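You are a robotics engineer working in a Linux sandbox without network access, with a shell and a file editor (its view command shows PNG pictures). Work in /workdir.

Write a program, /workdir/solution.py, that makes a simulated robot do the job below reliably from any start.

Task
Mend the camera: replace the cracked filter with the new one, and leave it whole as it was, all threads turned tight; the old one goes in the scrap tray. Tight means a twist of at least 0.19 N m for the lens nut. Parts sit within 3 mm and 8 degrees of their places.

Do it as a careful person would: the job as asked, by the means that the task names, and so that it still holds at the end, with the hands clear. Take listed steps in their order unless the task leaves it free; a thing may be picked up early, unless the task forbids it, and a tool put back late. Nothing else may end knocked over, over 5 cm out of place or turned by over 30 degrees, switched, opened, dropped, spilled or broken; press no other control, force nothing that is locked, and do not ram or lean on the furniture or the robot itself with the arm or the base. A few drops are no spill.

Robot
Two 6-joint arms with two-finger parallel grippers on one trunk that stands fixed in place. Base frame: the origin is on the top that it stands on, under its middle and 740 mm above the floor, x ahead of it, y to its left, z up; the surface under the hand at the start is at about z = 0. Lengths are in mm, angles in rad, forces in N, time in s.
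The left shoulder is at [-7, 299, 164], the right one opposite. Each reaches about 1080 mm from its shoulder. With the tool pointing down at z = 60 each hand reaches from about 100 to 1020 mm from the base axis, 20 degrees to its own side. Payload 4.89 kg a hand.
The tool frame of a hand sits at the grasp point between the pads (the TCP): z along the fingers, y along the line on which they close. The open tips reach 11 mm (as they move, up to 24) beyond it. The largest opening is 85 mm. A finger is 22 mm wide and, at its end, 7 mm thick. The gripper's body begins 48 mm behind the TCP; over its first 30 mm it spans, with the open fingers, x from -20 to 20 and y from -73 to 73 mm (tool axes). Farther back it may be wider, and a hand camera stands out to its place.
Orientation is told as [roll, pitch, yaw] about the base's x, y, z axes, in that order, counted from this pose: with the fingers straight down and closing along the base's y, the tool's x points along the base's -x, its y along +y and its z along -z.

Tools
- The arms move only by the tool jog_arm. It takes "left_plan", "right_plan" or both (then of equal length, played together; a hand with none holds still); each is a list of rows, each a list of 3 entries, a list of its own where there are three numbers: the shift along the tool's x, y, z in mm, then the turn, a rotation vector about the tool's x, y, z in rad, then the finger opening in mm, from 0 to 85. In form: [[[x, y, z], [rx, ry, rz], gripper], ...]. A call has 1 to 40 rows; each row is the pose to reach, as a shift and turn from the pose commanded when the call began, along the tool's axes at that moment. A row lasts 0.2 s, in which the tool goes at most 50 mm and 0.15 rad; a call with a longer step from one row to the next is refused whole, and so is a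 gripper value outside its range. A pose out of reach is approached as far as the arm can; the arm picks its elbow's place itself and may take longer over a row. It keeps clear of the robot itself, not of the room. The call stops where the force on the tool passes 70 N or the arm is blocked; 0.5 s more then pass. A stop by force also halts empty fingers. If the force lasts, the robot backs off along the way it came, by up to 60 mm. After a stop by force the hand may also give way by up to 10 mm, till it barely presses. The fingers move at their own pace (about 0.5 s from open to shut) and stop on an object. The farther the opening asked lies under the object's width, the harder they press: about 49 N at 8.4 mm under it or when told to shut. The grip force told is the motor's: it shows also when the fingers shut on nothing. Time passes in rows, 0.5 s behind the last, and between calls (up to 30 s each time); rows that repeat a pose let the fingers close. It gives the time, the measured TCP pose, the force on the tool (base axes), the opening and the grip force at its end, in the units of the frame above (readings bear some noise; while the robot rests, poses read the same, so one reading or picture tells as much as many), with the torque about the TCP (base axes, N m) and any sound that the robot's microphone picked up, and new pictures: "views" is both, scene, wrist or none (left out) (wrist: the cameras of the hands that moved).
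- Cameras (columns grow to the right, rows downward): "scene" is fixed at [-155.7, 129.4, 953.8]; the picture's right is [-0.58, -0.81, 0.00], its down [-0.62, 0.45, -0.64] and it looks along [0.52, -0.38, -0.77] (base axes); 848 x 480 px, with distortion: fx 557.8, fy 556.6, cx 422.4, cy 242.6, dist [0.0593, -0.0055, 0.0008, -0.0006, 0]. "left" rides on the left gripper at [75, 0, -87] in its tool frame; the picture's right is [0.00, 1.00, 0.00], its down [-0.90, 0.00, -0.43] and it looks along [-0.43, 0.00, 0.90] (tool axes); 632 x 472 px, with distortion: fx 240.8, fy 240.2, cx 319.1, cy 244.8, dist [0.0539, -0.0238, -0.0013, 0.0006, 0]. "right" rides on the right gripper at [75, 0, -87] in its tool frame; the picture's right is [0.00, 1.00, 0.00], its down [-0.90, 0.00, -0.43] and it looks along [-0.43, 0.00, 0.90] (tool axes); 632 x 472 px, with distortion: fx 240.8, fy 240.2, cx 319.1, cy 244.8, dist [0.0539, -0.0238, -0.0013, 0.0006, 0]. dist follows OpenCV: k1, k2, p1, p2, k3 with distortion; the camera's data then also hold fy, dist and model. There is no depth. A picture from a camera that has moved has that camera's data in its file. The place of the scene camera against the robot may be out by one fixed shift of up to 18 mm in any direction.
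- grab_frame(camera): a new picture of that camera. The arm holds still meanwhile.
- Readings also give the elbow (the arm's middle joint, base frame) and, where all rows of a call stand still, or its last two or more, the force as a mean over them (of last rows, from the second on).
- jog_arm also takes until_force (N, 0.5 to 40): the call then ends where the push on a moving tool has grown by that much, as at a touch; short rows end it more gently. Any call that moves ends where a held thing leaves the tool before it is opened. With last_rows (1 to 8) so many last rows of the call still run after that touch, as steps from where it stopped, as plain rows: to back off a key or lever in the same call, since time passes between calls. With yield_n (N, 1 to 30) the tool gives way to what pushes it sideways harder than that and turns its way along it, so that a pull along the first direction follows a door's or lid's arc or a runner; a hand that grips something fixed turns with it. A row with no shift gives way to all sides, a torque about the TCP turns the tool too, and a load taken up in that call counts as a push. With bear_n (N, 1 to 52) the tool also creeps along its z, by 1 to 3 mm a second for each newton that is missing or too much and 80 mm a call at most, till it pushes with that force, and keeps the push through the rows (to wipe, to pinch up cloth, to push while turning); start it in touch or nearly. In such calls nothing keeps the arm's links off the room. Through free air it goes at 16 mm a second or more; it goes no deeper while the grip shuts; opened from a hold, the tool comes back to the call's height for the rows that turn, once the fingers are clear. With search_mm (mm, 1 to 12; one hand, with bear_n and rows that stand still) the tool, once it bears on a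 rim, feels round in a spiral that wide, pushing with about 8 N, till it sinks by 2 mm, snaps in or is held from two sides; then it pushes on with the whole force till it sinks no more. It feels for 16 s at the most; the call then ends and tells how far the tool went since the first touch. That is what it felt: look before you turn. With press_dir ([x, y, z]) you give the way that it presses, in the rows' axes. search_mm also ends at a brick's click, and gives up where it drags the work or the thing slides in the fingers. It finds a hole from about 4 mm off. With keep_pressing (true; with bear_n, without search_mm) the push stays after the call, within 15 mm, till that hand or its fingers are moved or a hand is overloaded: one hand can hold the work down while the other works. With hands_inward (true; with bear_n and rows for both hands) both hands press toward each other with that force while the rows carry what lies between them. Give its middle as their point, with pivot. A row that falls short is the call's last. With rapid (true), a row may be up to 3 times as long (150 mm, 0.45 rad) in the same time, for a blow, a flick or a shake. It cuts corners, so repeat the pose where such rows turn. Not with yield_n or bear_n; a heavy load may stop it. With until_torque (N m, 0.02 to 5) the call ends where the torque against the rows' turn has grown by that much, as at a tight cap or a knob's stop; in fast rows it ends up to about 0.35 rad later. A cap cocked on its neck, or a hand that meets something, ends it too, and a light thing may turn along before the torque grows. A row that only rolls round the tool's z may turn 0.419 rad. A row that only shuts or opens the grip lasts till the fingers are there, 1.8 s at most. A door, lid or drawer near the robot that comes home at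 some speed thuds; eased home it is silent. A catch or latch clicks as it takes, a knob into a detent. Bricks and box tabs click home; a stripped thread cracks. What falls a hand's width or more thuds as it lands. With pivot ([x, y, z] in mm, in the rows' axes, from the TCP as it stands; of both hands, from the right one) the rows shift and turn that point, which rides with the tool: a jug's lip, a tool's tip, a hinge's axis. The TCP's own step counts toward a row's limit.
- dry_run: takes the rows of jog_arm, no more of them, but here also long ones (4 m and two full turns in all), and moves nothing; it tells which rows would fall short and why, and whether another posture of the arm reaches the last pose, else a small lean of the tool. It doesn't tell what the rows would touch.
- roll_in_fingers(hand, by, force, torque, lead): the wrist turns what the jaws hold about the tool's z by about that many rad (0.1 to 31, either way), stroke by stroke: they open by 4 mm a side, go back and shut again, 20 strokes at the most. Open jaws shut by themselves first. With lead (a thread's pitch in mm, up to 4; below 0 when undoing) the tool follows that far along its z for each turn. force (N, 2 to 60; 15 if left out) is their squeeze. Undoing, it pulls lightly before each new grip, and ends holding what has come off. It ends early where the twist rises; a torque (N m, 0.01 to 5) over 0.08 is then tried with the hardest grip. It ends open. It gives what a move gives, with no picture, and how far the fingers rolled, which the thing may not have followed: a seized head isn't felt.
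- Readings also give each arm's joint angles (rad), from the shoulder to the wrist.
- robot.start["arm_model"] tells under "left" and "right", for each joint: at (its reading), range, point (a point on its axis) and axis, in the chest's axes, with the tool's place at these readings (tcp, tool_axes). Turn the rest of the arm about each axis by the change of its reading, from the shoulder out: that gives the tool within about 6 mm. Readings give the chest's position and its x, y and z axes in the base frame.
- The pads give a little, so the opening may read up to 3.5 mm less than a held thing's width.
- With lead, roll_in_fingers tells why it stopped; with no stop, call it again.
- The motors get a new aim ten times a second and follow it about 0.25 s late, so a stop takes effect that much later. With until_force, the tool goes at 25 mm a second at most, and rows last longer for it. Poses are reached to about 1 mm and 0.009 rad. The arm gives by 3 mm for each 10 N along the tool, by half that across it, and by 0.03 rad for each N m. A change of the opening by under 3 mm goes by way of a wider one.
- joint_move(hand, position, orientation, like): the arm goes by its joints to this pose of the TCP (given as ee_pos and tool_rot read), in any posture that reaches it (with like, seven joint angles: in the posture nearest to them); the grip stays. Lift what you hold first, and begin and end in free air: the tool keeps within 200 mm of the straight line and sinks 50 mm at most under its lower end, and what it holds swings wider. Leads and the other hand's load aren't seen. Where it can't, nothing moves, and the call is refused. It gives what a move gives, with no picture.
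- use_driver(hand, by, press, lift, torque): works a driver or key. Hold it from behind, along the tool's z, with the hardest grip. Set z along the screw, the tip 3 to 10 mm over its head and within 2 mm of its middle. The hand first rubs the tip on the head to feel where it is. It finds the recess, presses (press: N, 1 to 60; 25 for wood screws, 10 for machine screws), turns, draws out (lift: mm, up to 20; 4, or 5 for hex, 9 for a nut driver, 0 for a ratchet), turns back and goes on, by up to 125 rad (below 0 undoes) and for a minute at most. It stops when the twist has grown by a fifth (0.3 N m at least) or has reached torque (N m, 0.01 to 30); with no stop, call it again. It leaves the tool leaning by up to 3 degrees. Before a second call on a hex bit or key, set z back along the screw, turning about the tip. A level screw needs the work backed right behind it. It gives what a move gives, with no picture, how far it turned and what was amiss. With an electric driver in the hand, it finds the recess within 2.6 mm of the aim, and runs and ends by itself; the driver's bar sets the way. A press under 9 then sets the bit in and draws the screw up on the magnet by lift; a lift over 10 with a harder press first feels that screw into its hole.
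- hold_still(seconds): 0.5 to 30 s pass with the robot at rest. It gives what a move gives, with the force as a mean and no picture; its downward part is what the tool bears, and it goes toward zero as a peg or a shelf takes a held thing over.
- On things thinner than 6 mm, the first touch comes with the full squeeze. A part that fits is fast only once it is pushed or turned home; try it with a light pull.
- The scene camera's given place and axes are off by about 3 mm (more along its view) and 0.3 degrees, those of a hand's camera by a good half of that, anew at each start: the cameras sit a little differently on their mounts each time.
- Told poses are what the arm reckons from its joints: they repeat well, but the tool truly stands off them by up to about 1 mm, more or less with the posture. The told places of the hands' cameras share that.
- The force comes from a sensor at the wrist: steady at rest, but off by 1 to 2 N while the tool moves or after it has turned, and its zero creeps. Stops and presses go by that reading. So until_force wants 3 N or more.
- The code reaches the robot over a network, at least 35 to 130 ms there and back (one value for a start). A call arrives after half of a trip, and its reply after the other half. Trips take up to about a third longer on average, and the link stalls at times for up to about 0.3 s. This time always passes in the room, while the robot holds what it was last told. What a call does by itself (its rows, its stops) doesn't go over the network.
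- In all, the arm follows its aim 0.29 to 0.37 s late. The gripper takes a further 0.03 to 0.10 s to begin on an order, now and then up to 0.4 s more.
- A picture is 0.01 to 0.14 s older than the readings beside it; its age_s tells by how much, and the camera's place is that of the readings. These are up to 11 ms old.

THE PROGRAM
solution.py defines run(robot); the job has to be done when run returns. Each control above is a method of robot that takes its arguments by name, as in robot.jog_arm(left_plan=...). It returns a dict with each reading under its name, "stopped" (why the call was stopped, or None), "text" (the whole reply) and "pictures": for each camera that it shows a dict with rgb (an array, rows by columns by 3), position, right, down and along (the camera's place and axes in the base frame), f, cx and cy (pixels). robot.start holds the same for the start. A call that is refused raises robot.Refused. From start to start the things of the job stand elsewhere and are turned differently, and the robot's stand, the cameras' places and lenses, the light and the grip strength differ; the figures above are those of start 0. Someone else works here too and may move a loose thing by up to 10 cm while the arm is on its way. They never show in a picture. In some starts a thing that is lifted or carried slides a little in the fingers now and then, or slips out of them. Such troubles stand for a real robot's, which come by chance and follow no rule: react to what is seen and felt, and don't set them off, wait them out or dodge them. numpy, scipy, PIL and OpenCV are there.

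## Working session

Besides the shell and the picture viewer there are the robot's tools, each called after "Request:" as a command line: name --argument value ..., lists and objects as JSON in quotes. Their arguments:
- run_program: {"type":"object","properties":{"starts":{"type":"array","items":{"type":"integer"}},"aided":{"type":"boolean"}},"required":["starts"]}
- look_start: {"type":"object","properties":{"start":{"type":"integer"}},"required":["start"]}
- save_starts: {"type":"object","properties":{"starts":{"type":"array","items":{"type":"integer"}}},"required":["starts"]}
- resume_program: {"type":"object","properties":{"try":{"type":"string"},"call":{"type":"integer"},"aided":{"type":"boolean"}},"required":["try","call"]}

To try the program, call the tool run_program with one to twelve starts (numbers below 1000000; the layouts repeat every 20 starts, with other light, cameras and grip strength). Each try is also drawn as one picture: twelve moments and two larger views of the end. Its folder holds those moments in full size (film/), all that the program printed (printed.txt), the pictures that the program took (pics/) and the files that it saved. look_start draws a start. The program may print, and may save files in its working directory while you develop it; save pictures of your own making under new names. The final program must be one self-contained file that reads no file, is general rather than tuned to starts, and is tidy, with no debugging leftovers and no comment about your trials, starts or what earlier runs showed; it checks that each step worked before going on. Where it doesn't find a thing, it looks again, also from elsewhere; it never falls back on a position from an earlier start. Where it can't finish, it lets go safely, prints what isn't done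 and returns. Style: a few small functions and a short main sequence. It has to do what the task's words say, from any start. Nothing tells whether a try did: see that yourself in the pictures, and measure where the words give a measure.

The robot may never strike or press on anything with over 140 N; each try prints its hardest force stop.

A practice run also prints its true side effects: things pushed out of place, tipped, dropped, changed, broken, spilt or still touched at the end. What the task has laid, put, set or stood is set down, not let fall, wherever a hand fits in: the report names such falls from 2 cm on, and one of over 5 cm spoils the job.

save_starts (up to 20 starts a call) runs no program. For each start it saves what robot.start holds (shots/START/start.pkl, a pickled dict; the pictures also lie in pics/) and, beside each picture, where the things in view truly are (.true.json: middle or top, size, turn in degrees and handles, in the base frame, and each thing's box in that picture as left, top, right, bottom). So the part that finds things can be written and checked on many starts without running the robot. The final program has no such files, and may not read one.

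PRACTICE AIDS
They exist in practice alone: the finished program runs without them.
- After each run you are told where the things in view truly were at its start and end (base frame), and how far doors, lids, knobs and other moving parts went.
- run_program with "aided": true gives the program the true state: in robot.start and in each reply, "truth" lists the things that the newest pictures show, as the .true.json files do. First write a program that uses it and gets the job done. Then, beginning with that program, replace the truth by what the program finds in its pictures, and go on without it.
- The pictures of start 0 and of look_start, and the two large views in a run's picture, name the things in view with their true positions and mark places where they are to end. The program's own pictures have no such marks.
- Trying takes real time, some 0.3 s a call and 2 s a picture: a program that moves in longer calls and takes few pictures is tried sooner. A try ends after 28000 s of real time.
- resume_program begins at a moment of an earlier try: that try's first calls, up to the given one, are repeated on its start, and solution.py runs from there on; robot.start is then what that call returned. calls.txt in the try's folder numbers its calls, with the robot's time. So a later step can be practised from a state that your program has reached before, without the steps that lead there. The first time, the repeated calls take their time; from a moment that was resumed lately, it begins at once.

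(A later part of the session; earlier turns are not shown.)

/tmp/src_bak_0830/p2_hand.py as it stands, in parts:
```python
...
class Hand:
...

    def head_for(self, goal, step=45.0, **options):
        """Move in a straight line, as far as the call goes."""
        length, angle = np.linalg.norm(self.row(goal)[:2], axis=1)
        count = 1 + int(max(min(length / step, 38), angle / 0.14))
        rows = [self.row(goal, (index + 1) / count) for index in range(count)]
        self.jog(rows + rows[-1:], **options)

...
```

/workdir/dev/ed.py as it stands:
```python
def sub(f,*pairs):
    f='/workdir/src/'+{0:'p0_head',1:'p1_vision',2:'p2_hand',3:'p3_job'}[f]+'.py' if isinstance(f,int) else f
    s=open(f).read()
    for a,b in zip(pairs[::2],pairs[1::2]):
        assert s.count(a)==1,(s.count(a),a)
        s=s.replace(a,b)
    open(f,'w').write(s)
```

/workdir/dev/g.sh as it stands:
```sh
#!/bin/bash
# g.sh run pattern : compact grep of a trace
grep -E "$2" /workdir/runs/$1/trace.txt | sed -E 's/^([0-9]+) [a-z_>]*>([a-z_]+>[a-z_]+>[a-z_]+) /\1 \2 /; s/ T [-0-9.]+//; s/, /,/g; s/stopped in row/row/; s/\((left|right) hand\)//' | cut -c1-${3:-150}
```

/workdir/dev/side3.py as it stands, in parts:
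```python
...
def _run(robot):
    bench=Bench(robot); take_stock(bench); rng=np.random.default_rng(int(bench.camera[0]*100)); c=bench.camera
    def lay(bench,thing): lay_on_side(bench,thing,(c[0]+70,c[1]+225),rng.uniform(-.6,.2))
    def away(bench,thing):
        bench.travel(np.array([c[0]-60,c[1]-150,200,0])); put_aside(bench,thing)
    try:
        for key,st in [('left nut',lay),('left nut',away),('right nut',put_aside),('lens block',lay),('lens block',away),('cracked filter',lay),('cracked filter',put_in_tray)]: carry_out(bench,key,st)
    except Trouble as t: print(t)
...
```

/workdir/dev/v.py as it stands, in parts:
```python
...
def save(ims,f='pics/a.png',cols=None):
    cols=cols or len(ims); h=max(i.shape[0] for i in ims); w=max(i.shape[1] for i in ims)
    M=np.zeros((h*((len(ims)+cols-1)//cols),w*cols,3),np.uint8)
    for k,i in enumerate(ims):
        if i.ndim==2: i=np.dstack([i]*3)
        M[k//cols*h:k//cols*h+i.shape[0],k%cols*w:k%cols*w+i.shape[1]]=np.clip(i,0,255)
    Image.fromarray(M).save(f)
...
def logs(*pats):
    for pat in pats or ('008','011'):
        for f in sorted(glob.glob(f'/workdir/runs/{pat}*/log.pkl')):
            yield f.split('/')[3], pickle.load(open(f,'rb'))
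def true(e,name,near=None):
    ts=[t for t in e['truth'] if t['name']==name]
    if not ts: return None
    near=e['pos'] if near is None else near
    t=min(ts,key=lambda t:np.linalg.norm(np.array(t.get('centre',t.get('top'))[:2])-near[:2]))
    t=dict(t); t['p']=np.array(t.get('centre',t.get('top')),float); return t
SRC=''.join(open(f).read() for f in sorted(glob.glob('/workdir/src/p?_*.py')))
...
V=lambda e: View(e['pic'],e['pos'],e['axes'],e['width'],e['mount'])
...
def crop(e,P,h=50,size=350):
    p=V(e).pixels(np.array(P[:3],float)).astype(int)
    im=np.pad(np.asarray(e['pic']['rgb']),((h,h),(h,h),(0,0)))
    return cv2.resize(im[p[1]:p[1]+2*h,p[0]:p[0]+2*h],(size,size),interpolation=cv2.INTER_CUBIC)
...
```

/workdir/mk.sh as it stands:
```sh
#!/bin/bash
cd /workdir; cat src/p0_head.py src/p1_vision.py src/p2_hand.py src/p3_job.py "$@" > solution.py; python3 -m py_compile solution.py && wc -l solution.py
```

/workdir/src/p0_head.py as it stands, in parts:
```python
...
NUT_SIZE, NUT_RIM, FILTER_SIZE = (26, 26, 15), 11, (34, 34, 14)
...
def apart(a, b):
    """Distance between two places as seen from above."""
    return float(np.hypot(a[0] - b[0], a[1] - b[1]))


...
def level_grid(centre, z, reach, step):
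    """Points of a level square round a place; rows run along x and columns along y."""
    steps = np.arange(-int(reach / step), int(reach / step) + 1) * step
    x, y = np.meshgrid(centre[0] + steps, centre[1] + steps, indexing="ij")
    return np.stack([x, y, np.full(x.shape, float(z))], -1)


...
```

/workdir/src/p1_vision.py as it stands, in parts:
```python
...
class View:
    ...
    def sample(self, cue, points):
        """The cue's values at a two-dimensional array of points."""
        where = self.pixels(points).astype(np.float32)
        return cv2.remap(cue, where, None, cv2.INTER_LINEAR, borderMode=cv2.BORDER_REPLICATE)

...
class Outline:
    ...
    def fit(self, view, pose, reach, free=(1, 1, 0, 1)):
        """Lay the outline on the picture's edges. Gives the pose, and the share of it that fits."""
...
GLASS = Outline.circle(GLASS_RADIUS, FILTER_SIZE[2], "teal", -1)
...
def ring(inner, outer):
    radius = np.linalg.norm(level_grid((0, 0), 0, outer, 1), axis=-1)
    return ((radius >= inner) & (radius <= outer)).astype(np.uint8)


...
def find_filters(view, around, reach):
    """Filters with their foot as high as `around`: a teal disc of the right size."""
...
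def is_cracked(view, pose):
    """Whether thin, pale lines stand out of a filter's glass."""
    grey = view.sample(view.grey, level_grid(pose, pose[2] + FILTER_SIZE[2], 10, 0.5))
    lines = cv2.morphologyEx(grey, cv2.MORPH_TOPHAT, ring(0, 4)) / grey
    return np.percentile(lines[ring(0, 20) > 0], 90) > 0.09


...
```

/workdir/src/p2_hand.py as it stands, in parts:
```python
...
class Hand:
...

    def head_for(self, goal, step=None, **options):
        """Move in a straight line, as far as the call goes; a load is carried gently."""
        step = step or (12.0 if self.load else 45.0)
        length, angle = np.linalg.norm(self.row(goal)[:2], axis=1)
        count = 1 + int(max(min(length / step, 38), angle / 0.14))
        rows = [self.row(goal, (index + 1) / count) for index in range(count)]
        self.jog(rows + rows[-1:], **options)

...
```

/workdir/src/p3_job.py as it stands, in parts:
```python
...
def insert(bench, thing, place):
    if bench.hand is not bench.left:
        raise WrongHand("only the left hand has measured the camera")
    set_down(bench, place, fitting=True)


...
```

```bash
cd /workdir && dev/g.sh 030_start0 "STEP|PIC" 130 | tail -75 | head -32; echo; dev/g.sh 030_start9 "STEP|leaves|left the|slip" 200
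```

```text
304 look>look>stay l 883.5 [301.0,-299.7,250.3] [0.0,-0.527] F [1.3,-0.1,0.3] w 49.7 0.0    PIC41 
308 look>look>stay l 895.7 [413.1,-317.9,96.0] [-0.002,0.522] F [0.3,0.3,-0.2] w 49.7 0.2    PIC42 
314 look>look>stay l 904.5 [411.8,-317.3,51.8] [0.002,0.513] F [-0.4,0.1,0.2] w 36.0 42.8    PIC43 
320 look>look>stay l 925.2 [87.8,-221.5,86.1] [0.0,0.522] F [-0.5,-0.5,-1.3] w 36.0 43.2    PIC44 
327 look>look>stay l 935.3 [86.8,-220.8,99.6] [0.0,0.522] F [-0.4,0.6,-1.2] w 46.1 0.1    PIC45 
STEP cracked filter lay after call 327
331 look>look>stay l 940.2 [280.8,-64.9,202.3] [-0.002,-0.002] F [-1.1,-2.0,0.1] w 47.9 0.1    PIC46 
334 look>look>stay l 943.0 [279.7,-65.5,131.8] [0.003,-0.002] F [-0.4,-2.2,0.2] w 47.9 0.2    PIC47 
338 look>look>stay l 949.0 [280.1,-65.2,86.6] [0.0,0.003] F [0.9,0.4,-0.4] w 33.8 38.8    PIC48 
343 look>look>stay l 961.4 [350.2,160.1,62.7] [0.005,1.576] F [-1.0,6.0,0.3] w 33.8 39.2    PIC49 
STEP cracked filter put_in_tray after call 358
362 look>look>stay l 998.9 [299.4,200.9,144.8] [0.0,0.002] F [-1.3,-5.8,2.6] w 48.2 0.1    PIC50 
365 look>look>stay l 1001.8 [299.4,199.6,300.1] [-0.001,0.002] F [-1.7,-5.9,1.2] w 48.2 0.0    PIC51 
369 look>look>stay l 1005.8 [300.6,149.9,250.1] [0.003,0.002] F [-2.0,-6.1,2.5] w 48.2 0.0    PIC52 
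372 look>look>stay l 1008.7 [300.3,299.9,250.2] [-0.002,0.0] F [-2.1,-6.2,1.5] w 48.2 0.1    PIC53 
375 look>look>stay l 1012.0 [429.5,149.2,249.7] [-0.002,0.0] F [-2.4,-6.2,1.3] w 48.2 0.1    PIC54 
378 look>look>stay l 1015.5 [170.1,151.3,250.5] [0.002,0.0] F [-1.4,-6.4,1.6] w 48.2 0.2    PIC55 
382 look>look>stay l 1034.1 [427.9,127.8,104.5] [-0.002,0.0] F [-1.9,-5.5,2.1] w 48.2 0.1    PIC56 
399 look>look>stay l 1067.8 [352.3,127.0,143.6] [0.0,-0.525] F [-0.5,0.2,0.3] w 47.9 0.1    PIC57 
402 look>look>stay l 1070.8 [352.0,127.0,299.9] [0.0,-0.525] F [-0.5,-0.1,-0.6] w 47.9 0.1    PIC58 
406 look>look>stay l 1076.3 [300.2,150.1,249.8] [0.0,-0.525] F [-0.3,0.0,0.4] w 47.9 0.0    PIC59 
409 look>look>stay l 1079.1 [430.6,150.4,250.0] [0.002,-0.517] F [-1.1,0.1,-0.2] w 47.9 0.0    PIC60 
412 look>look>stay l 1082.6 [299.0,-0.0,249.4] [0.002,-0.525] F [0.3,-0.4,0.5] w 47.9 0.0    PIC61 
415 look>look>stay l 1085.5 [430.6,0.0,249.7] [-0.004,-0.527] F [-0.4,-0.7,-0.2] w 47.9 0.0    PIC62 
418 look>look>stay l 1089.4 [298.8,299.4,250.4] [0.004,-0.518] F [-0.3,-0.5,-0.1] w 47.9 0.1    PIC63 
421 look>look>stay l 1092.7 [169.7,150.8,250.9] [-0.003,-0.527] F [0.1,1.0,-0.3] w 47.9 0.1    PIC64 
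424 look>look>stay l 1096.4 [430.6,300.3,250.8] [-0.004,-0.527] F [-0.5,-0.3,-0.4] w 47.9 0.0    PIC65 
429 look>look>stay l 1127.9 [352.5,126.6,144.7] [0.004,0.524] F [-0.4,-1.4,0.4] w 47.9 0.0    PIC66 
432 look>look>stay l 1130.8 [351.0,126.9,299.7] [-0.007,0.523] F [-0.7,-1.4,-1.3] w 47.9 0.0    PIC67 
436 look>look>stay l 1136.4 [300.6,149.9,250.0] [-0.005,0.524] F [0.1,0.5,0.5] w 47.9 0.1    PIC68 
439 look>look>stay l 1139.3 [430.5,150.5,249.4] [0.002,0.523] F [0.0,0.9,-0.4] w 47.9 0.0    PIC69 
442 look>look>stay l 1142.6 [300.4,-0.3,250.0] [-0.002,0.525] F [0.4,0.5,0.1] w 47.9 0.0    PIC70 

STEP left nut lay after call 36
STEP left nut away after call 70
STEP right nut put_aside after call 138
153 set_down>travel>go l 609.7 [187.1,-84.0,140.1] [0.001,0.382] F [-0.9,-0.9,-0.3] w 18.0 0.1   row 12 : the held thing left the tool; the comma  
STEP lens block lay after call 201
215 set_down>travel>go l 727.8 [349.7,209.5,178.3] [0.009,1.576] F [0.6,2.6,-0.4] w 28.0 0.1   row 21 : the held thing left the tool; the comma  
STEP lens block away after call 246
282 hand_over>offer>go l 867.0 [369.6,184.0,390.6] [-0.204,-1.573] F [-1.8,-3.3,-0.7] w 28.0 0.0   row 15 : the held thing left the tool; the comma  [ 0.2 -0.4  0.   1.8  1.4  1.4 -1.4]
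306 away>travel>go l 919.5 [366.7,436.0,200.2] [-0.002,-1.532] F [-0.1,0.6,-0.4] w 28.0 0.0   row 12 : the held thing left the tool; the comma  
STEP cracked filter lay after call 333
STEP cracked filter put_in_tray after call 366
```

```bash
cd /workdir && cat > /tmp/a.py <<'EOF'
import sys; sys.path.insert(0,'dev')
from v import *; exec(SRC)
ims=[]
for name,L in logs('030'):
    idx=[i for i,e in enumerate(L) if e['pos'][2]<150 and (t:=true(e,'cracked filter')) and apart(t['p'],e['pos'])<30]
    for i in (idx[0],idx[-1]):
        e=L[i]; t=true(e,'cracked filter'); v=V(e)
        f=find_filters(v,np.r_[t['p'][:2],t['p'][2]-7,0],20)
        grey = v.sample(v.grey, level_grid(f[0], f[0][2] + FILTER_SIZE[2], 10, 0.5)) if f else None
        print(name,i,t['p'],t.get('tilt'),f,[is_cracked(v,p) for p in f], f and np.percentile((cv2.morphologyEx(grey, cv2.MORPH_TOPHAT, ring(0, 4)) / grey)[ring(0, 20) > 0], 90))
        ims.append(crop(e,t['p'],40,300))
save(ims,cols=4)
EOF
python3 /tmp/a.py
```

```text
030_start0 47 [280. -65.  65.] 0 [array([280., -65.,  58.,   0.])] [np.True_] 0.18445678
030_start0 66 [ 352.  121.    7.] 180 [array([352.32, 121.07,  -0.  ,   0.  ])] [np.False_] 0.013822469
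030_start20 51 [280. -65.  65.] 0 [array([279.83, -64.86,  58.  ,  -0.  ])] [np.True_] 0.19044168
030_start20 70 [ 340.  122.    7.] 180 [array([340.45, 121.53,  -0.  ,  -0.  ])] [np.False_] 0.002909231
030_start29 43 [280. -15.  65.] 0 [array([280.68, -15.84,  58.  ,   0.  ])] [np.True_] 0.20428517
030_start29 90 [ 353.  172.    7.] 180 [array([354.55, 171.54,  -0.  ,   0.  ])] [np.False_] 0.0055354876
030_start9 64 [280. -15.  65.] 0 [array([279.74, -15.15,  58.  ,  -0.  ])] [np.True_] 0.2158645
030_start9 113 [ 340.  172.    7.] 180 [array([340.56, 171.57,  -0.  ,   0.  ])] [np.False_] 0.0062870285
```

View /workdir/pics/a.png

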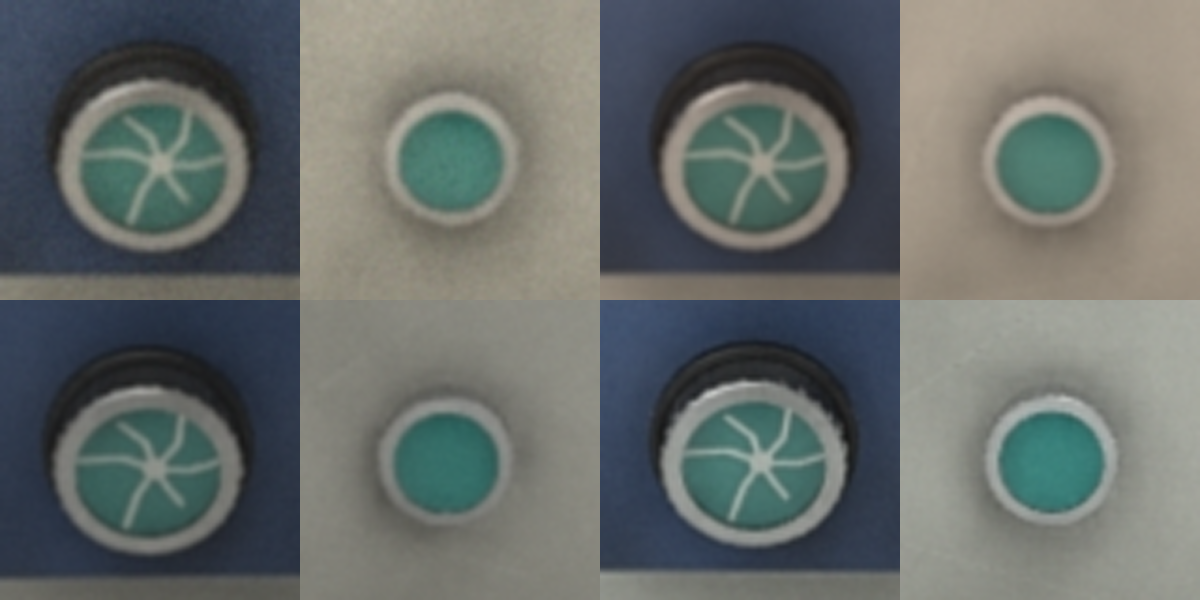

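```bash
cd /workdir && python3 - <<'EOF'
import sys; sys.path.insert(0,'dev')
from ed import sub
sub(3,'''        found = [pose for pose in found if is_cracked(view, pose) == thing.cracked]
''','''        face_down = found if thing.cracked and bench.mishaps else []  # a crack does not show from behind
        found = [pose for pose in found if is_cracked(view, pose) == thing.cracked] or face_down
''')
EOF
./mk.sh dev/trace.py dev/drops2.py
```

```text
1147 solution.py
```

Request:
run_program --starts '[0,3,9,12,13,15,16,18,20,29]' --aided true

```text
start 0: the program ran to its end; ended at 1919 s after 824 calls; force stops 0; side effects: cr lens was dropped, not set down; picture: runs/031_start0/film.png
truly, at the start (base frame, mm): new filter middle [175.0, -89.0, 7.0], turned -114.0 degrees; lens block middle [280.0, -65.0, 89.0], turned -90.0 degrees; lens nut middle [280.0, -9.0, 88.0], turned -90.0 degrees; lens nut middle [280.0, -121.0, 88.0], turned -90.0 degrees; scrap tray top [280.0, -385.0, 4.0], turned -90.0 degrees; leaflet middle [545.0, -15.0, 133.0], turned -86.0 degrees; notebook middle [560.0, -535.0, 7.0], turned -83.0 degrees; masking tape middle [575.0, -800.0, 13.0], turned -90.0 degrees
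truly, at the end (base frame, mm): new filter middle [148.0, -94.0, 7.0], turned -116.0 degrees; lens block middle [117.0, -24.0, 30.0], turned 79.0 degrees; lens nut middle [388.0, -328.0, 8.0], turned 105.0 degrees; scrap tray top [280.0, -385.0, 4.0], turned -90.0 degrees
ln [(180,33,323,8)]
Turning the nut over.
The left nut: left.
ln [(0,13,126,8)]
ln [(0,25,169,8)]
The left nut: it slipped out of the fingers.
rn [(90,-119,-78,13)]
The right nut: it lay on its side.
rn [(180,20,-137,8)]
Turning the nut over.
lb [(102,-229,-35,24)]
The lens block: it lay on its side.
lb [(0,-194,69,30)]
The lens block: it is nowhere to be seen.
The lens block: it is not where it seemed to be.
lb [(102,-21,-124,24)]
The lens block: it lay on its side.
lb [(0,-214,44,30)]
The lens block: this hand cannot get at it.
The lens block: this hand cannot get at it.
The lens block: this hand cannot get at it.
The lens block: this hand cannot get at it.
The lens block: the hand was stopped on its way.
too many mishaps with the lens block

start 3: the program ran to its end; ended at 1795 s after 813 calls; force stops 0; side effects: none; picture: runs/031_start3/film.png
truly, at the start (base frame, mm): new filter middle [322.0, -238.0, 7.0], turned 117.0 degrees; lens block middle [230.0, -65.0, 89.0], turned -90.0 degrees; lens nut middle [230.0, -9.0, 88.0], turned -90.0 degrees; lens nut middle [230.0, -121.0, 88.0], turned -90.0 degrees; scrap tray top [165.0, -291.0, 4.0], turned -27.0 degrees; leaflet middle [449.0, 26.0, 133.0], turned -98.0 degrees; notebook middle [510.0, -535.0, 7.0], turned -83.0 degrees; masking tape middle [525.0, -800.0, 13.0], turned -90.0 degrees
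truly, at the end (base frame, mm): new filter middle [322.0, -238.0, 7.0], turned 117.0 degrees; lens block middle [98.0, -101.0, 30.0], turned 60.0 degrees; lens nut middle [314.0, 246.0, 8.0], turned 13.0 degrees; lens nut middle [147.0, 91.0, 8.0], turned 22.0 degrees; cracked filter middle [60.0, -4.0, 7.0], turned -66.0 degrees; scrap tray top [165.0, -291.0, 4.0], turned -27.0 degrees; leaflet middle [449.0, 26.0, 133.0], turned -98.0 degrees; scrap tray middle [165.0, -291.0, 11.0], turned -27.0 degrees
ln [(180,16,201,8)]
The left nut: it is nowhere to be seen.
Turning the nut over.
The left nut: left.
ln [(0,7,89,16)]
ln [(180,23,372,8)]
The left nut: this hand cannot get at it.
Turning the nut over.
rn [(0,-72,-63,8)]
rn [(0,-68,112,8)]
lb [(0,-88,-78,30)]
lb [(0,-123,-8,30)]
The lens block: it slipped out of the fingers.
lb [(0,-82,-51,30)]
lb [(0,-203,-18,30)]
The lens block: this hand cannot get at it.
cf [(118,-169,73,17)]
The cracked filter: it is nowhere to be seen.
The cracked filter: it is nowhere to be seen.
The cracked filter: it is not where it seemed to be.
The cracked filter: it is not where it seemed to be.
The cracked filter: it is not where it seemed to be.
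too many mishaps with the cracked filter

start 9: the program ran to its end; ended at 1057 s after 424 calls; force stops 0; side effects: none; picture: runs/031_start9/film.png
truly, at the start (base frame, mm): new filter middle [395.0, -190.0, 7.0], turned -89.0 degrees; lens block middle [280.0, -15.0, 89.0], turned -90.0 degrees; lens nut middle [280.0, 41.0, 88.0], turned -90.0 degrees; lens nut middle [280.0, -71.0, 88.0], turned -90.0 degrees; scrap tray top [280.0, -335.0, 4.0], turned -90.0 degrees; leaflet middle [562.0, -108.0, 133.0], turned -94.0 degrees; notebook middle [560.0, -485.0, 7.0], turned -83.0 degrees; scrap tray middle [280.0, -335.0, 11.0], turned -90.0 degrees
truly, at the end (base frame, mm): new filter middle [395.0, -190.0, 7.0], turned -89.0 degrees; lens block middle [279.0, -15.0, 89.0], turned -90.0 degrees; lens nut middle [425.0, -422.0, 8.0], turned -97.0 degrees; scrap tray top [280.0, -335.0, 4.0], turned -90.0 degrees; notebook middle [560.0, -485.0, 7.0], turned -83.0 degrees; scrap tray middle [280.0, -335.0, 11.0], turned -90.0 degrees; leaflet middle [562.0, -108.0, 133.0], turned -94.0 degrees; masking tape middle [575.0, -750.0, 13.0], turned -90.0 degrees
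ln [(180,-156,127,8)]
Turning the nut over.
The left nut: it slipped out of the fingers.
Turning the nut over.
The left nut: left.
ln [(0,31,151,8)]
The left nut: it slipped out of the fingers.
ln [(0,-14,116,8)]
rn [(180,-167,-109,8)]
Turning the nut over.
The right nut: it slipped out of the fingers.
Turning the nut over.
The right nut: left.
Turning the nut over.
The right nut: it slipped out of the fingers.
The right nut: this hand cannot get at it.
The right nut: the hand was stopped on its way.
too many mishaps with the right nut

start 12: the program ran to its end; ended at 831 s after 383 calls; force stops 0; side effects: none; picture: runs/031_start12/film.png
truly, at the start (base frame, mm): new filter middle [82.0, -193.0, 7.0], turned 158.0 degrees; lens block middle [230.0, -15.0, 89.0], turned -90.0 degrees; lens nut middle [230.0, 41.0, 88.0], turned -90.0 degrees; lens nut middle [230.0, -71.0, 88.0], turned -90.0 degrees; scrap tray top [278.0, -176.0, 4.0], turned -150.0 degrees; leaflet middle [497.0, -109.0, 133.0], turned -85.0 degrees; notebook middle [510.0, -485.0, 7.0], turned -83.0 degrees; scrap tray middle [278.0, -176.0, 11.0], turned -150.0 degrees
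truly, at the end (base frame, mm): new filter middle [82.0, -193.0, 7.0], turned 158.0 degrees; lens block middle [230.0, -15.0, 89.0], turned -90.0 degrees; lens nut middle [355.0, 310.0, 13.0], turned -17.0 degrees; lens nut middle [230.0, -71.0, 88.0], turned -90.0 degrees; scrap tray top [278.0, -176.0, 4.0], turned -150.0 degrees; parts bin middle [520.0, 485.0, 63.0], turned -90.0 degrees
The left nut: it slipped out of the fingers.
ln [(90,-2,438,13)]
The left nut: it is nowhere to be seen.
The left nut: it is nowhere to be seen.
The left nut: this hand cannot get at it.
The left nut: it is not where it seemed to be.
The left nut: it lay on its side.
too many mishaps with the left nut

start 13: the program ran to its end; ended at 2017 s after 894 calls; force stops 0; side effects: none; picture: runs/031_start13/film.png
truly, at the start (base frame, mm): new filter middle [280.0, -229.0, 7.0], turned -59.0 degrees; lens block middle [230.0, -15.0, 89.0], turned -90.0 degrees; lens nut middle [230.0, 41.0, 88.0], turned -90.0 degrees; lens nut middle [230.0, -71.0, 88.0], turned -90.0 degrees; scrap tray top [230.0, -335.0, 4.0], turned -90.0 degrees; leaflet middle [489.0, -114.0, 133.0], turned -87.0 degrees; notebook middle [510.0, -485.0, 7.0], turned -83.0 degrees
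truly, at the end (base frame, mm): new filter middle [280.0, -229.0, 7.0], turned -59.0 degrees; lens block middle [143.0, -135.0, 30.0], turned 143.0 degrees; lens nut middle [266.0, 153.0, 8.0], turned 15.0 degrees; cracked filter middle [230.0, -15.0, 65.0], turned -90.0 degrees; scrap tray top [230.0, -335.0, 4.0], turned -90.0 degrees; parts bin middle [520.0, 485.0, 63.0], turned -90.0 degrees
ln [(180,3,191,8)]
Turning the nut over.
The left nut: left.
ln [(0,23,130,8)]
The left nut: it slipped out of the fingers.
ln [(0,22,126,8)]
rn [(0,-80,-95,8)]
rn [(0,-81,-94,8)]
lb [(102,-105,16,24)]
The lens block: it lay on its side.
lb [(102,-238,-155,24)]
The lens block: it is nowhere to be seen.
The lens block: it lay on its side.
lb [(180,-87,-120,30)]
The lens block: it is nowhere to be seen.
The lens block: it is nowhere to be seen.
The lens block: it is nowhere to be seen.
The lens block: it is nowhere to be seen.
The lens block: it is nowhere to be seen.
too many mishaps with the lens block

start 15: the program ran to its end; ended at 984 s after 381 calls; force stops 0; side effects: cr nut on the floor; picture: runs/031_start15/film.png
truly, at the start (base frame, mm): new filter middle [310.0, -164.0, 7.0], turned 108.0 degrees; lens block middle [230.0, 35.0, 89.0], turned -90.0 degrees; lens nut middle [230.0, 91.0, 88.0], turned -90.0 degrees; lens nut middle [230.0, -21.0, 88.0], turned -90.0 degrees; scrap tray top [170.0, -247.0, 4.0], turned -22.0 degrees; leaflet middle [392.0, 165.0, 133.0], turned -84.0 degrees; notebook middle [510.0, -435.0, 7.0], turned -83.0 degrees; parts bin middle [520.0, 535.0, 63.0], turned -90.0 degrees
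truly, at the end (base frame, mm): new filter middle [310.0, -164.0, 7.0], turned 108.0 degrees; lens block middle [230.0, 35.0, 89.0], turned -90.0 degrees; lens nut middle [230.0, -21.0, 88.0], turned -90.0 degrees; scrap tray top [170.0, -247.0, 4.0], turned -22.0 degrees; leaflet middle [392.0, 165.0, 133.0], turned -84.0 degrees; scrap tray middle [170.0, -247.0, 11.0], turned -22.0 degrees; white mailer left front ear middle [-18.0, -1054.0, 2.0], turned to -0.0 degrees (shut 90.0, open 0.0)
truly, parts that move: white mailer left front ear turns from 90 (shut) to 0 (open) degrees: -0 at the start, -0 to -0 on the way, -0 at the end
ln [(180,-101,11,8)]
Turning the nut over.
The left nut: left.
ln [(104,-523,283,-719)]
The left nut: it is nowhere to be seen.
The left nut: it is not where it seemed to be.
The left nut: it is nowhere to be seen.
The left nut: it is nowhere to be seen.
The left nut: it is not where it seemed to be.
too many mishaps with the left nut

start 16: the program ran to its end; ended at 1892 s after 773 calls; force stops 0; side effects: none; picture: runs/031_start16/film.png
truly, at the start (base frame, mm): new filter middle [461.0, -91.0, 7.0], turned 131.0 degrees; lens block middle [330.0, 85.0, 89.0], turned -90.0 degrees; lens nut middle [330.0, 141.0, 88.0], turned -90.0 degrees; lens nut middle [330.0, 29.0, 88.0], turned -90.0 degrees; scrap tray top [305.0, -141.0, 4.0], turned 155.0 degrees; leaflet middle [615.0, 48.0, 133.0], turned -91.0 degrees; scrap tray middle [305.0, -141.0, 11.0], turned 155.0 degrees; notebook middle [610.0, -385.0, 7.0], turned -83.0 degrees
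truly, at the end (base frame, mm): new filter middle [461.0, -91.0, 7.0], turned 131.0 degrees; lens block middle [171.0, 129.0, 34.0], turned 70.0 degrees; lens nut middle [341.0, 253.0, 8.0], turned -91.0 degrees; cracked filter middle [330.0, 85.0, 65.0], turned -109.0 degrees; scrap tray top [305.0, -141.0, 4.0], turned 155.0 degrees
ln [(180,115,396,8)]
Turning the nut over.
The left nut: left.
ln [(180,104,296,8)]
Turning the nut over.
The left nut: left.
ln [(0,7,138,8)]
rn [(0,-19,-64,88)]
rn [(0,-101,-106,8)]
lb [(102,-149,-16,24)]
The lens block: it lay on its side.
lb [(0,0,0,88)]
lb [(102,-180,16,24)]
The lens block: it lay on its side.
lb [(144,-164,33,34)]
The lens block: it is nowhere to be seen.
The lens block: it is nowhere to be seen.
The lens block: it is nowhere to be seen.
The lens block: it is not where it seemed to be.
The lens block: this hand cannot get at it.
too many mishaps with the lens block

start 18: the program ran to its end; ended at 732 s after 303 calls; force stops 0; side effects: none; picture: runs/031_start18/film.png
truly, at the start (base frame, mm): new filter middle [383.0, -97.0, 7.0], turned 91.0 degrees; lens block middle [330.0, 35.0, 89.0], turned -90.0 degrees; lens nut middle [330.0, 91.0, 88.0], turned -90.0 degrees; lens nut middle [330.0, -21.0, 88.0], turned -90.0 degrees; scrap tray top [343.0, -258.0, 4.0], turned 167.0 degrees; leaflet middle [586.0, 65.0, 133.0], turned -94.0 degrees; scrap tray middle [343.0, -258.0, 11.0], turned 167.0 degrees; notebook middle [610.0, -435.0, 7.0], turned -83.0 degrees
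truly, at the end (base frame, mm): new filter middle [383.0, -97.0, 7.0], turned 91.0 degrees; lens block middle [330.0, 35.0, 89.0], turned -90.0 degrees; lens nut middle [330.0, -21.0, 88.0], turned -90.0 degrees; scrap tray top [343.0, -258.0, 4.0], turned 167.0 degrees; leaflet middle [586.0, 65.0, 133.0], turned -94.0 degrees; scrap tray middle [343.0, -258.0, 11.0], turned 167.0 degrees
ln [(90,-271,294,13)]
The left nut: it is nowhere to be seen.
The left nut: it is nowhere to be seen.
The left nut: it is nowhere to be seen.
The left nut: this hand cannot get over it.
The left nut: this hand cannot get over it.
too many mishaps with the left nut

start 20: the program ran to its end; ended at 731 s after 316 calls; force stops 0; side effects: none; picture: runs/031_start20/film.png
truly, at the start (base frame, mm): new filter middle [175.0, -89.0, 7.0], turned -114.0 degrees; lens block middle [280.0, -65.0, 89.0], turned -90.0 degrees; lens nut middle [280.0, -9.0, 88.0], turned -90.0 degrees; lens nut middle [280.0, -121.0, 88.0], turned -90.0 degrees; scrap tray top [280.0, -385.0, 4.0], turned -90.0 degrees; leaflet middle [545.0, -15.0, 133.0], turned -86.0 degrees; notebook middle [560.0, -535.0, 7.0], turned -83.0 degrees; masking tape middle [575.0, -800.0, 13.0], turned -90.0 degrees
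truly, at the end (base frame, mm): new filter middle [175.0, -89.0, 7.0], turned -114.0 degrees; lens block middle [280.0, -65.0, 89.0], turned -90.0 degrees; lens nut middle [316.0, 237.0, 8.0], turned -106.0 degrees; lens nut middle [280.0, -121.0, 88.0], turned -90.0 degrees; scrap tray top [280.0, -385.0, 4.0], turned -90.0 degrees; leaflet middle [546.0, -15.0, 133.0], turned -86.0 degrees; parts bin middle [570.0, 435.0, 63.0], turned -90.0 degrees
ln [(0,0,56,94)]
ln [(90,3,385,13)]
The left nut: it is nowhere to be seen.
The left nut: this hand cannot get at it.
The left nut: this hand cannot get at it.
The left nut: this hand cannot get at it.
The left nut: it lay on its side.
too many mishaps with the left nut

start 29: the program ran to its end; ended at 678 s after 286 calls; force stops 0; side effects: cr nut on the floor; picture: runs/031_start29/film.png
truly, at the start (base frame, mm): new filter middle [395.0, -190.0, 7.0], turned -89.0 degrees; lens block middle [280.0, -15.0, 89.0], turned -90.0 degrees; lens nut middle [280.0, 41.0, 88.0], turned -90.0 degrees; lens nut middle [280.0, -71.0, 88.0], turned -90.0 degrees; scrap tray top [280.0, -335.0, 4.0], turned -90.0 degrees; leaflet middle [562.0, -108.0, 133.0], turned -94.0 degrees; notebook middle [560.0, -485.0, 7.0], turned -83.0 degrees; masking tape middle [575.0, -750.0, 13.0], turned -90.0 degrees
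truly, at the end (base frame, mm): new filter middle [395.0, -190.0, 7.0], turned -89.0 degrees; lens block middle [280.0, -15.0, 89.0], turned -90.0 degrees; lens nut middle [-1205.0, 984.0, -728.0], turned -1.0 degrees; lens nut middle [280.0, -71.0, 88.0], turned -90.0 degrees; scrap tray top [280.0, -335.0, 4.0], turned -90.0 degrees; scrap tray middle [280.0, -335.0, 11.0], turned -90.0 degrees
ln [(0,-23,67,88)]
ln [(90,-1043,673,-727)]
The left nut: it is nowhere to be seen.
The left nut: it is nowhere to be seen.
The left nut: it is nowhere to be seen.
The left nut: it is nowhere to be seen.
The left nut: it is nowhere to be seen.
too many mishaps with the left nut
```

```bash
cd /workdir && dev/g.sh 031_start0 "." 170 | grep -v DRY | tail -32; for r in 027 028 029 030 031; do echo $r $(cat runs/${r}_*/trace.txt | grep -c "held thing left") $(cat runs/${r}_*/trace.txt | grep -c ">lift>go"); done
```

```text
791 _run>change_hands>go l 1848.5 [-100.2,770.6,378.6] [0.0,2.002] F [-1.5,5.2,-0.9] w 50.0 0.0     [-2.4 -0.3  0.   1.7  1.4  1.6 -0.4]
792 _run>change_hands>go l 1850.9 [199.9,770.1,379.1] [-0.002,1.204] F [-1.0,1.9,-1.2] w 50.0 0.0     [-1.6 -0.3  0.   1.8  1.4  1.6 -0.3]
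793 _run>change_hands>go l 1853.2 [378.5,559.7,390.5] [0.002,0.498] F [-0.5,-0.2,-0.8] w 50.0 0.1     [-0.8 -0.4  0.   1.8  1.4  1.6 -0.3]
794 _run>change_hands>go l 1855.4 [369.2,329.6,389.3] [-0.004,-0.003] F [0.0,-2.5,-0.6] w 50.0 0.1     [-0.1 -0.5  0.   1.8  1.3  1.6 -0.2]
795 change_hands>part_hands>go l 1856.5 [370.7,330.0,390.3] [0.004,-0.004] F [0.1,-2.7,-0.7] w 50.0 0.1     [-0.1 -0.5  0.   1.8  1.3  1.6 -0.1]
796 change_hands>part_hands>go r 1857.7 [369.5,-330.2,389.6] [0.004,0.0] F [-0.3,-0.2,1.7] w 50.0 0.1     [-0.1 -0.5  0.   1.8  1.3  1.6 -0.1]
797 change_hands>part_hands>go r 1859.8 [379.8,-560.2,390.1] [-0.004,-0.501] F [-0.3,0.7,3.2] w 50.0 0.1     [-0.8 -0.4  0.   1.8  1.4  1.6 -0.3]
798 change_hands>part_hands>go r 1862.0 [229.9,-759.9,379.4] [0.0,-1.199] F [-0.2,0.9,4.5] w 50.0 0.2     [-1.5 -0.3  0.   1.8  1.4  1.6 -0.3]
799 change_hands>part_hands>go r 1864.9 [-150.3,-848.9,380.9] [0.0,-2.103] F [0.1,1.4,5.5] w 50.0 0.1     [-2.3 -0.1  0.   1.6  1.5  1.6 -0.2]
801 look_around>travel>go l 1868.1 [67.7,-20.5,390.5] [0.002,1.054] F [0.2,1.7,-0.8] w 50.0 0.1     
802 travel>creep>go l 1874.9 [67.0,-18.6,248.2] [0.002,1.045] F [-0.2,0.0,0.4] w 50.0 0.1     
803 look>look>stay l 1875.8 [67.0,-18.6,248.2] [0.002,1.045] F [-0.2,0.2,0.2] w 50.0 0.2    PIC135 
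805 look_around>travel>go l 1878.3 [67.4,-18.7,299.6] [0.0,1.046] F [-0.7,0.4,-0.9] w 50.4 0.0     
806 look>look>stay l 1879.3 [67.4,-18.8,299.5] [0.0,1.046] F [-0.5,0.6,-0.7] w 50.4 0.0    PIC136 
808 look_around>travel>go l 1881.7 [40.4,0.3,299.7] [0.002,1.045] F [-1.0,-0.1,0.1] w 50.0 0.0     
809 travel>creep>go l 1884.6 [40.7,0.0,250.0] [-0.009,1.046] F [0.3,0.4,0.0] w 50.0 0.1     
810 look>look>stay l 1885.5 [40.7,0.0,250.2] [-0.007,1.046] F [0.0,0.5,0.1] w 50.0 0.1    PIC137 
812 look_around>travel>go l 1888.3 [170.4,0.5,250.0] [0.004,1.051] F [0.3,0.4,-0.1] w 50.0 0.1     
813 look>look>stay l 1889.3 [170.2,0.5,250.0] [0.002,1.051] F [0.0,0.1,-0.1] w 50.0 0.1    PIC138 
815 approach>travel>go l 1898.2 [66.8,-19.5,249.6] [0.007,-3.107] F [1.4,-12.1,0.4] w 50.4 0.1     
816 travel>creep>go l 1905.3 [66.4,-20.0,96.1] [-0.005,-3.112] F [-0.1,-0.1,0.6] w 50.0 0.0     
817 look>look>stay l 1906.2 [66.4,-20.0,96.2] [-0.005,-3.112] F [0.0,0.0,0.9] w 50.0 0.1    PIC139 
818 take>approach>go l 1908.0 [66.0,-20.6,92.6] [0.002,-3.114] F [-0.6,-0.5,0.5] w 50.0 0.0     
819 approach>creep>go l 1910.8 [66.0,-20.5,50.8] [0.002,-3.114] F [-0.2,0.7,0.1] w 50.0 0.0     
820 hold>set_fingers>stay l 1911.9 [66.1,-20.4,51.0] [0.002,-3.105] F [0.2,0.1,0.7] w 36.0 43.6     
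   hang [ -0.181   0.022 -51.      3.144]
821 look>look>stay l 1912.8 [66.1,-20.4,51.0] [0.002,-3.105] F [0.4,0.3,0.2] w 36.0 42.9    PIC140 
   fit pick [ 66.27 -20.56  -0.     0.04] 0.99
   hang [ -0.163   0.17  -51.      3.146]
822 pick>lift>go l 1914.5 [66.3,-20.9,61.5] [0.0,-3.103] F [0.0,0.8,-2.2] w 36.0 43.5   row 5 : the force on the tool changed by as much  
823 set_down>travel>go l 1917.6 [66.6,-20.9,146.8] [-0.003,-3.108] F [-0.4,0.6,0.2] w 27.7 0.1   row 9 : the held thing left the tool; the comman  
824 _run>let_go l 1919.2 [66.6,-20.5,249.4] [-0.003,-3.108] F [-0.7,0.2,-1.3] w 27.7 0.2     
027 1 90
028 3 95
029 2 56
030 5 33
031 12 78
```

```bash
cd /workdir && python3 - <<'EOF'
import sys; sys.path.insert(0,'dev')
from ed import sub
sub(2,'''    def head_for(self, goal, step=None, **options):
        """Move in a straight line, as far as the call goes; a load is carried gently."""
        step = step or (12.0 if self.load else 45.0)
''','''    def head_for(self, goal, step=45.0, **options):
        """Move in a straight line, as far as the call goes."""
''')
sub('dev/side3.py',"[('left nut',lay),('left nut',away),('right nut',put_aside),('lens block',lay),('lens block',away),('cracked filter',lay),('cracked filter',put_in_tray)]",
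"[('left nut',away),('right nut',away),('lens block',away),('cracked filter',lay),('cracked filter',put_in_tray),('new filter',lay),('new filter',put_in_place),('lens block',put_in_place)]")
EOF
./mk.sh dev/trace.py dev/side3.py
```

```text
1137 solution.py
```

Request:
run_program --starts '[0,29]' --aided true

```text
start 0: the program ran to its end; ended at 885 s after 331 calls; force stops 0; side effects: none; picture: runs/032_start0/film.png
truly, at the start (base frame, mm): new filter middle [175.0, -89.0, 7.0], turned -114.0 degrees; lens block middle [280.0, -65.0, 89.0], turned -90.0 degrees; lens nut middle [280.0, -9.0, 88.0], turned -90.0 degrees; lens nut middle [280.0, -121.0, 88.0], turned -90.0 degrees; scrap tray top [280.0, -385.0, 4.0], turned -90.0 degrees; leaflet middle [545.0, -15.0, 133.0], turned -86.0 degrees; notebook middle [560.0, -535.0, 7.0], turned -83.0 degrees; masking tape middle [575.0, -800.0, 13.0], turned -90.0 degrees
truly, at the end (base frame, mm): lens block middle [280.0, -66.0, 89.0], turned -90.0 degrees; lens nut middle [208.0, -232.0, 8.0], turned -157.0 degrees; lens nut middle [280.0, -245.0, 8.0], turned -158.0 degrees; cracked filter middle [280.0, -386.0, 11.0], turned 11.0 degrees; scrap tray top [280.0, -385.0, 4.0], turned -90.0 degrees; leaflet middle [545.0, -15.0, 133.0], turned -86.0 degrees; scrap tray middle [280.0, -385.0, 11.0], turned -90.0 degrees
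The cracked filter: it lay on its side.
The new filter: it lay on its side.

start 29: the program ran to its end; ended at 900 s after 360 calls; force stops 0; side effects: none; picture: runs/032_start29/film.png
truly, at the start (base frame, mm): new filter middle [395.0, -190.0, 7.0], turned -89.0 degrees; lens block middle [280.0, -15.0, 89.0], turned -90.0 degrees; lens nut middle [280.0, 41.0, 88.0], turned -90.0 degrees; lens nut middle [280.0, -71.0, 88.0], turned -90.0 degrees; scrap tray top [280.0, -335.0, 4.0], turned -90.0 degrees; leaflet middle [562.0, -108.0, 133.0], turned -94.0 degrees; notebook middle [560.0, -485.0, 7.0], turned -83.0 degrees; masking tape middle [575.0, -750.0, 13.0], turned -90.0 degrees
truly, at the end (base frame, mm): lens block middle [280.0, -15.0, 89.0], turned -90.0 degrees; lens nut middle [209.0, -183.0, 8.0], turned -141.0 degrees; lens nut middle [280.0, -195.0, 8.0], turned -158.0 degrees; cracked filter middle [279.0, -336.0, 11.0], turned -19.0 degrees; scrap tray top [280.0, -335.0, 4.0], turned -90.0 degrees; leaflet middle [562.0, -108.0, 133.0], turned -94.0 degrees; scrap tray middle [280.0, -335.0, 11.0], turned -90.0 degrees
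The cracked filter: it lay on its side.
The new filter: it lay on its side.
The lens block: it has shifted in the fingers.
```

```bash
cd /workdir && cat > /tmp/a.py <<'EOF'
import sys; sys.path.insert(0,'dev')
from v import *; exec(SRC)
ims=[]
for name,L in logs('032'):
    for i,e in enumerate(L):
        if e['tag']=='pick' and e['load']==['new filter']:
            t=true(e,'new filter'); v=V(e)
            print(name,i,t['p'],t.get('tilt'),GLASS.fit(v,np.r_[t['p'][:2],0,0],3,free=(1,1,1,0)))
            ims.append(crop(e,t['p'],50,300))
save(ims,cols=4)
EOF
python3 /tmp/a.py
```

```text
032_start0 44 [175. -89.   7.] 0 (array([175.52, -88.42,  -0.28,   0.  ]), np.float32(0.98333335))
032_start0 55 [ 353.  125.    7.] 0 (array([353.02, 125.93,   0.7 ,  -0.  ]), np.float32(0.84066164))
032_start29 44 [ 396. -190.    7.] 0 (array([ 397.14, -190.58,   -0.15,   -0.  ]), np.float32(1.0))
032_start29 55 [ 348.  179.    7.] 179 (array([349.  , 179.2 ,   0.73,  -0.  ]), np.float32(0.92282796))
```

View /workdir/pics/a.png

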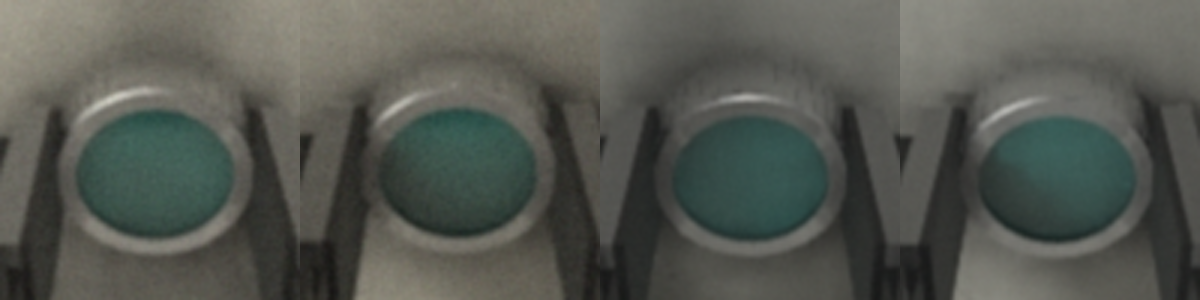

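```bash
cd /workdir && python3 - <<'EOF'
import sys; sys.path.insert(0,'dev')
from ed import sub
sub(2,'for index in range(count)]','for index in range(min(count, 39))]')
EOF
./mk.sh; awk 'length>120{print FILENAME": "FNR": "length}' solution.py; python3 -m pyflakes solution.py 2>&1 | head; python3 - <<'EOF'
import ast,re
s=open('/workdir/solution.py').read(); t=ast.parse(s)
names=[n.name for n in ast.walk(t) if isinstance(n,(ast.FunctionDef,ast.ClassDef))]+[x.id for n in t.body if isinstance(n,ast.Assign) for x in ast.walk(n.targets[0]) if isinstance(x,ast.Name)]
print('unused',[n for n in names if len(re.findall(r'\b'+n+r'\b',s))<2])
print('longest',sorted(((n.end_lineno-n.lineno+1,n.name) for n in ast.walk(t) if isinstance(n,ast.FunctionDef)),reverse=True)[:6])
print([w for w in ('truth','open(','pickle','trial','start 0') if w in s])
EOF
grep -n "#" solution.py | cut -c1-150; sed -n '/^def resting/,/^def survey/p;/^def grip_pose/,/^def unscrew/p' solution.py
```

```text
1069 solution.py
python3.13: No module named pyflakes
unused []
longest [(22, 'take_stock'), (18, 'spheres'), (18, 'find_leaflets'), (17, 'hand_over'), (17, 'calibrate'), (16, 'take')]
[]
16:# The things of the job; the long side of each lies along its own y.
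26:WORK_DEPTH = 400  # no part of a hand is to go farther than this beyond the camera
28:# Twists in N m; the job asks for 0.19.
31:# The robot: its trunk as (place, size), and each arm's way to where it waits.
41:EASY_YAW = -1.2  # about the middle of the left wrist's range at the camera
42:LEEWAY = 10  # how far the hand's generous spheres may overlap things while it feels its way to a grip
55:# ---------------------------------------------------------------- geometry
122:# ---------------------------------------------------------------- seeing
181:    rises: int  # 1 if the cue rises outward, -1 if it falls, 0 if it may do either
242:    score = score + np.linspace(0, 1e-9, score.size).reshape(score.shape)  # a flat top counts once
419:# ---------------------------------------------------------------- the things and the hands
442:    pose: np.ndarray  # where it was last known to be
443:    seat: np.ndarray = None  # its place in the camera
463:        self.opening, self.tilt = 85.0, 0.0  # the tilt is about the base's x
464:        self.load, self.hang = None, None  # what is held, and its pose as seen from the hand's
603:# ---------------------------------------------------------------- finding a way
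614:        self.mishaps = 0  # in the present step; each makes the hand come at things from another side
728:# ---------------------------------------------------------------- looking for things
744:        face_down = found if thing.cracked and bench.mishaps else []  # a crack does not show from behind
840:# ---------------------------------------------------------------- the steps of the job
def resting(bench, view, thing, find, reach):
    """Poses at which a finder sees the thing rest on the table or on the camera."""
    for level in (0, FILTER_Z, NUT_Z):
        for pose in find(view, at_height(thing.pose, level), reach):
            ground = 0 if thing.kind is TRAY else bench.ground(pose, thing)
            if abs(ground - level) < 10 and bench.in_sight(view, raised(pose, thing.kind.sizes[0][2] + 10), thing):
                yield at_height(pose, ground)


def sighted(bench, view, thing, reach=None):
    """Look for a thing round its last known place in one view, and note where it is."""
    find, reach = thing.kind.find, reach or 220 + apart(view.tcp, thing.pose)
    found = [pose for rough in resting(bench, view, thing, find, reach) for pose in find(view, rough, 5)[:1]]
    if thing.kind is FILTER:
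        face_down = found if thing.cracked and bench.mishaps else []  # a crack does not show from behind
        found = [pose for pose in found if is_cracked(view, pose) == thing.cracked] or face_down
    if found:
        thing.pose = min(found, key=lambda pose: apart(pose, thing.pose))
    return bool(found)


def look_around(bench, thing):
    """Views from over the thing's last known place first, then from all over the table."""
    x, y = thing.pose[:2]
    lattice = product(np.arange(bench.camera[0] + 150, -50, -130), range(-450, 451, 150), [CLEAR_Z], [0])
    first = bench.ground(thing.pose, thing) + thing.kind.sizes[0][1] + 110
    for lookout in [(x, y, first, 0), (x, y, 300, 0)] + sorted(lattice, key=lambda place: apart(place, (x, y))):
        pose = bench.roomiest(bench.turned(lookout))
        if pose is not None:
            bench.travel(pose)
            yield bench.hand.look()


def locate(bench, thing):
    if not any(sighted(bench, view, thing) for view in look_around(bench, thing)):
        raise Trouble("it is nowhere to be seen")


def locate_on_edge(bench, thing, views):
    """Look through the views for the thing lying on its side, then make sure of it from straight above."""
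    hand, find, near = bench.hand, thing.kind.find_on_edge, thing.kind.width / 3
    rough = agreed([pose for view in views for pose in resting(bench, view, thing, find, 220)], near, least=2)
    if rough is None:
        raise Trouble("it is nowhere to be seen")
    height = thing.kind.sizes[0][1] + 70
    lookout = bench.roomiest([shifted(pose, [hand.mount[0], 0, height]) for pose in bench.turned(rough)], thing)
    if lookout is None:
        raise WrongHand("this hand cannot get over it")
    bench.travel(lookout)
    found = [pose for pose in resting(bench, hand.look(), thing, find, 220) if apart(pose, rough) < near]
    if not found:
        raise Trouble("it is not where it seemed to be")
    thing.pose = found[0]


def survey(bench):
def grip_pose(bench, thing, on_edge=False):
    """A pose in which the hand can take a thing. The lens block is best taken square, a thing on edge only so."""
    poses = bench.turned(raised(thing.pose, thing.kind.grip_z))
    if thing.kind is BLOCK or on_edge:
        poses.sort(key=lambda pose: round(abs(wrap(pose[3] - thing.pose[3], np.pi)), 2))
    least, plenty = -LEEWAY - 3 * bench.mishaps, 4 if thing.kind is BLOCK else 20
    grip = bench.roomiest(poses[:2] if on_edge else poses, thing, least, plenty)
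    if grip is None:
        raise WrongHand("this hand cannot get at it")
    return grip


def right_disc(bench, thing):
    """Let go of a disc that is held by its rim while it leans, so that it settles on a face."""
    hand = bench.hand
    hand.lift()
    above = np.r_[bench.free_spot()[:2], thing.kind.grip_z + 14, -hand.sign * np.pi / 2]
    bench.travel(above)
    hand.tilt = (-0.75, 0.75)[bench.room(above + [[0, 70, 0, 0], [0, -70, 0, 0]]).argmax()]
    hand.feel_toward(above)
    hand.feel_toward(raised(above, -24))
    hand.release()
    hand.set_fingers(thing.kind.width + 24)


def put_right(bench, thing):
    """Take a thing that lies on its side and turn it onto a face; for the lens block, it takes both hands."""
    hand, grip = bench.hand, grip_pose(bench, thing, on_edge=True)
    bench.travel(raised(grip, 45))
    hand.feel_toward(at_height(grip, thing.pose[2] + FILTER.grip_z))
    hand.hold(thing)
    if thing.kind is BLOCK:
        bench.change_hands()
    else:
        right_disc(bench, thing)


def unscrew(bench, nut, stud):
```

```bash
cd /workdir && ./mk.sh dev/trace.py
```

```text
1118 solution.py
```

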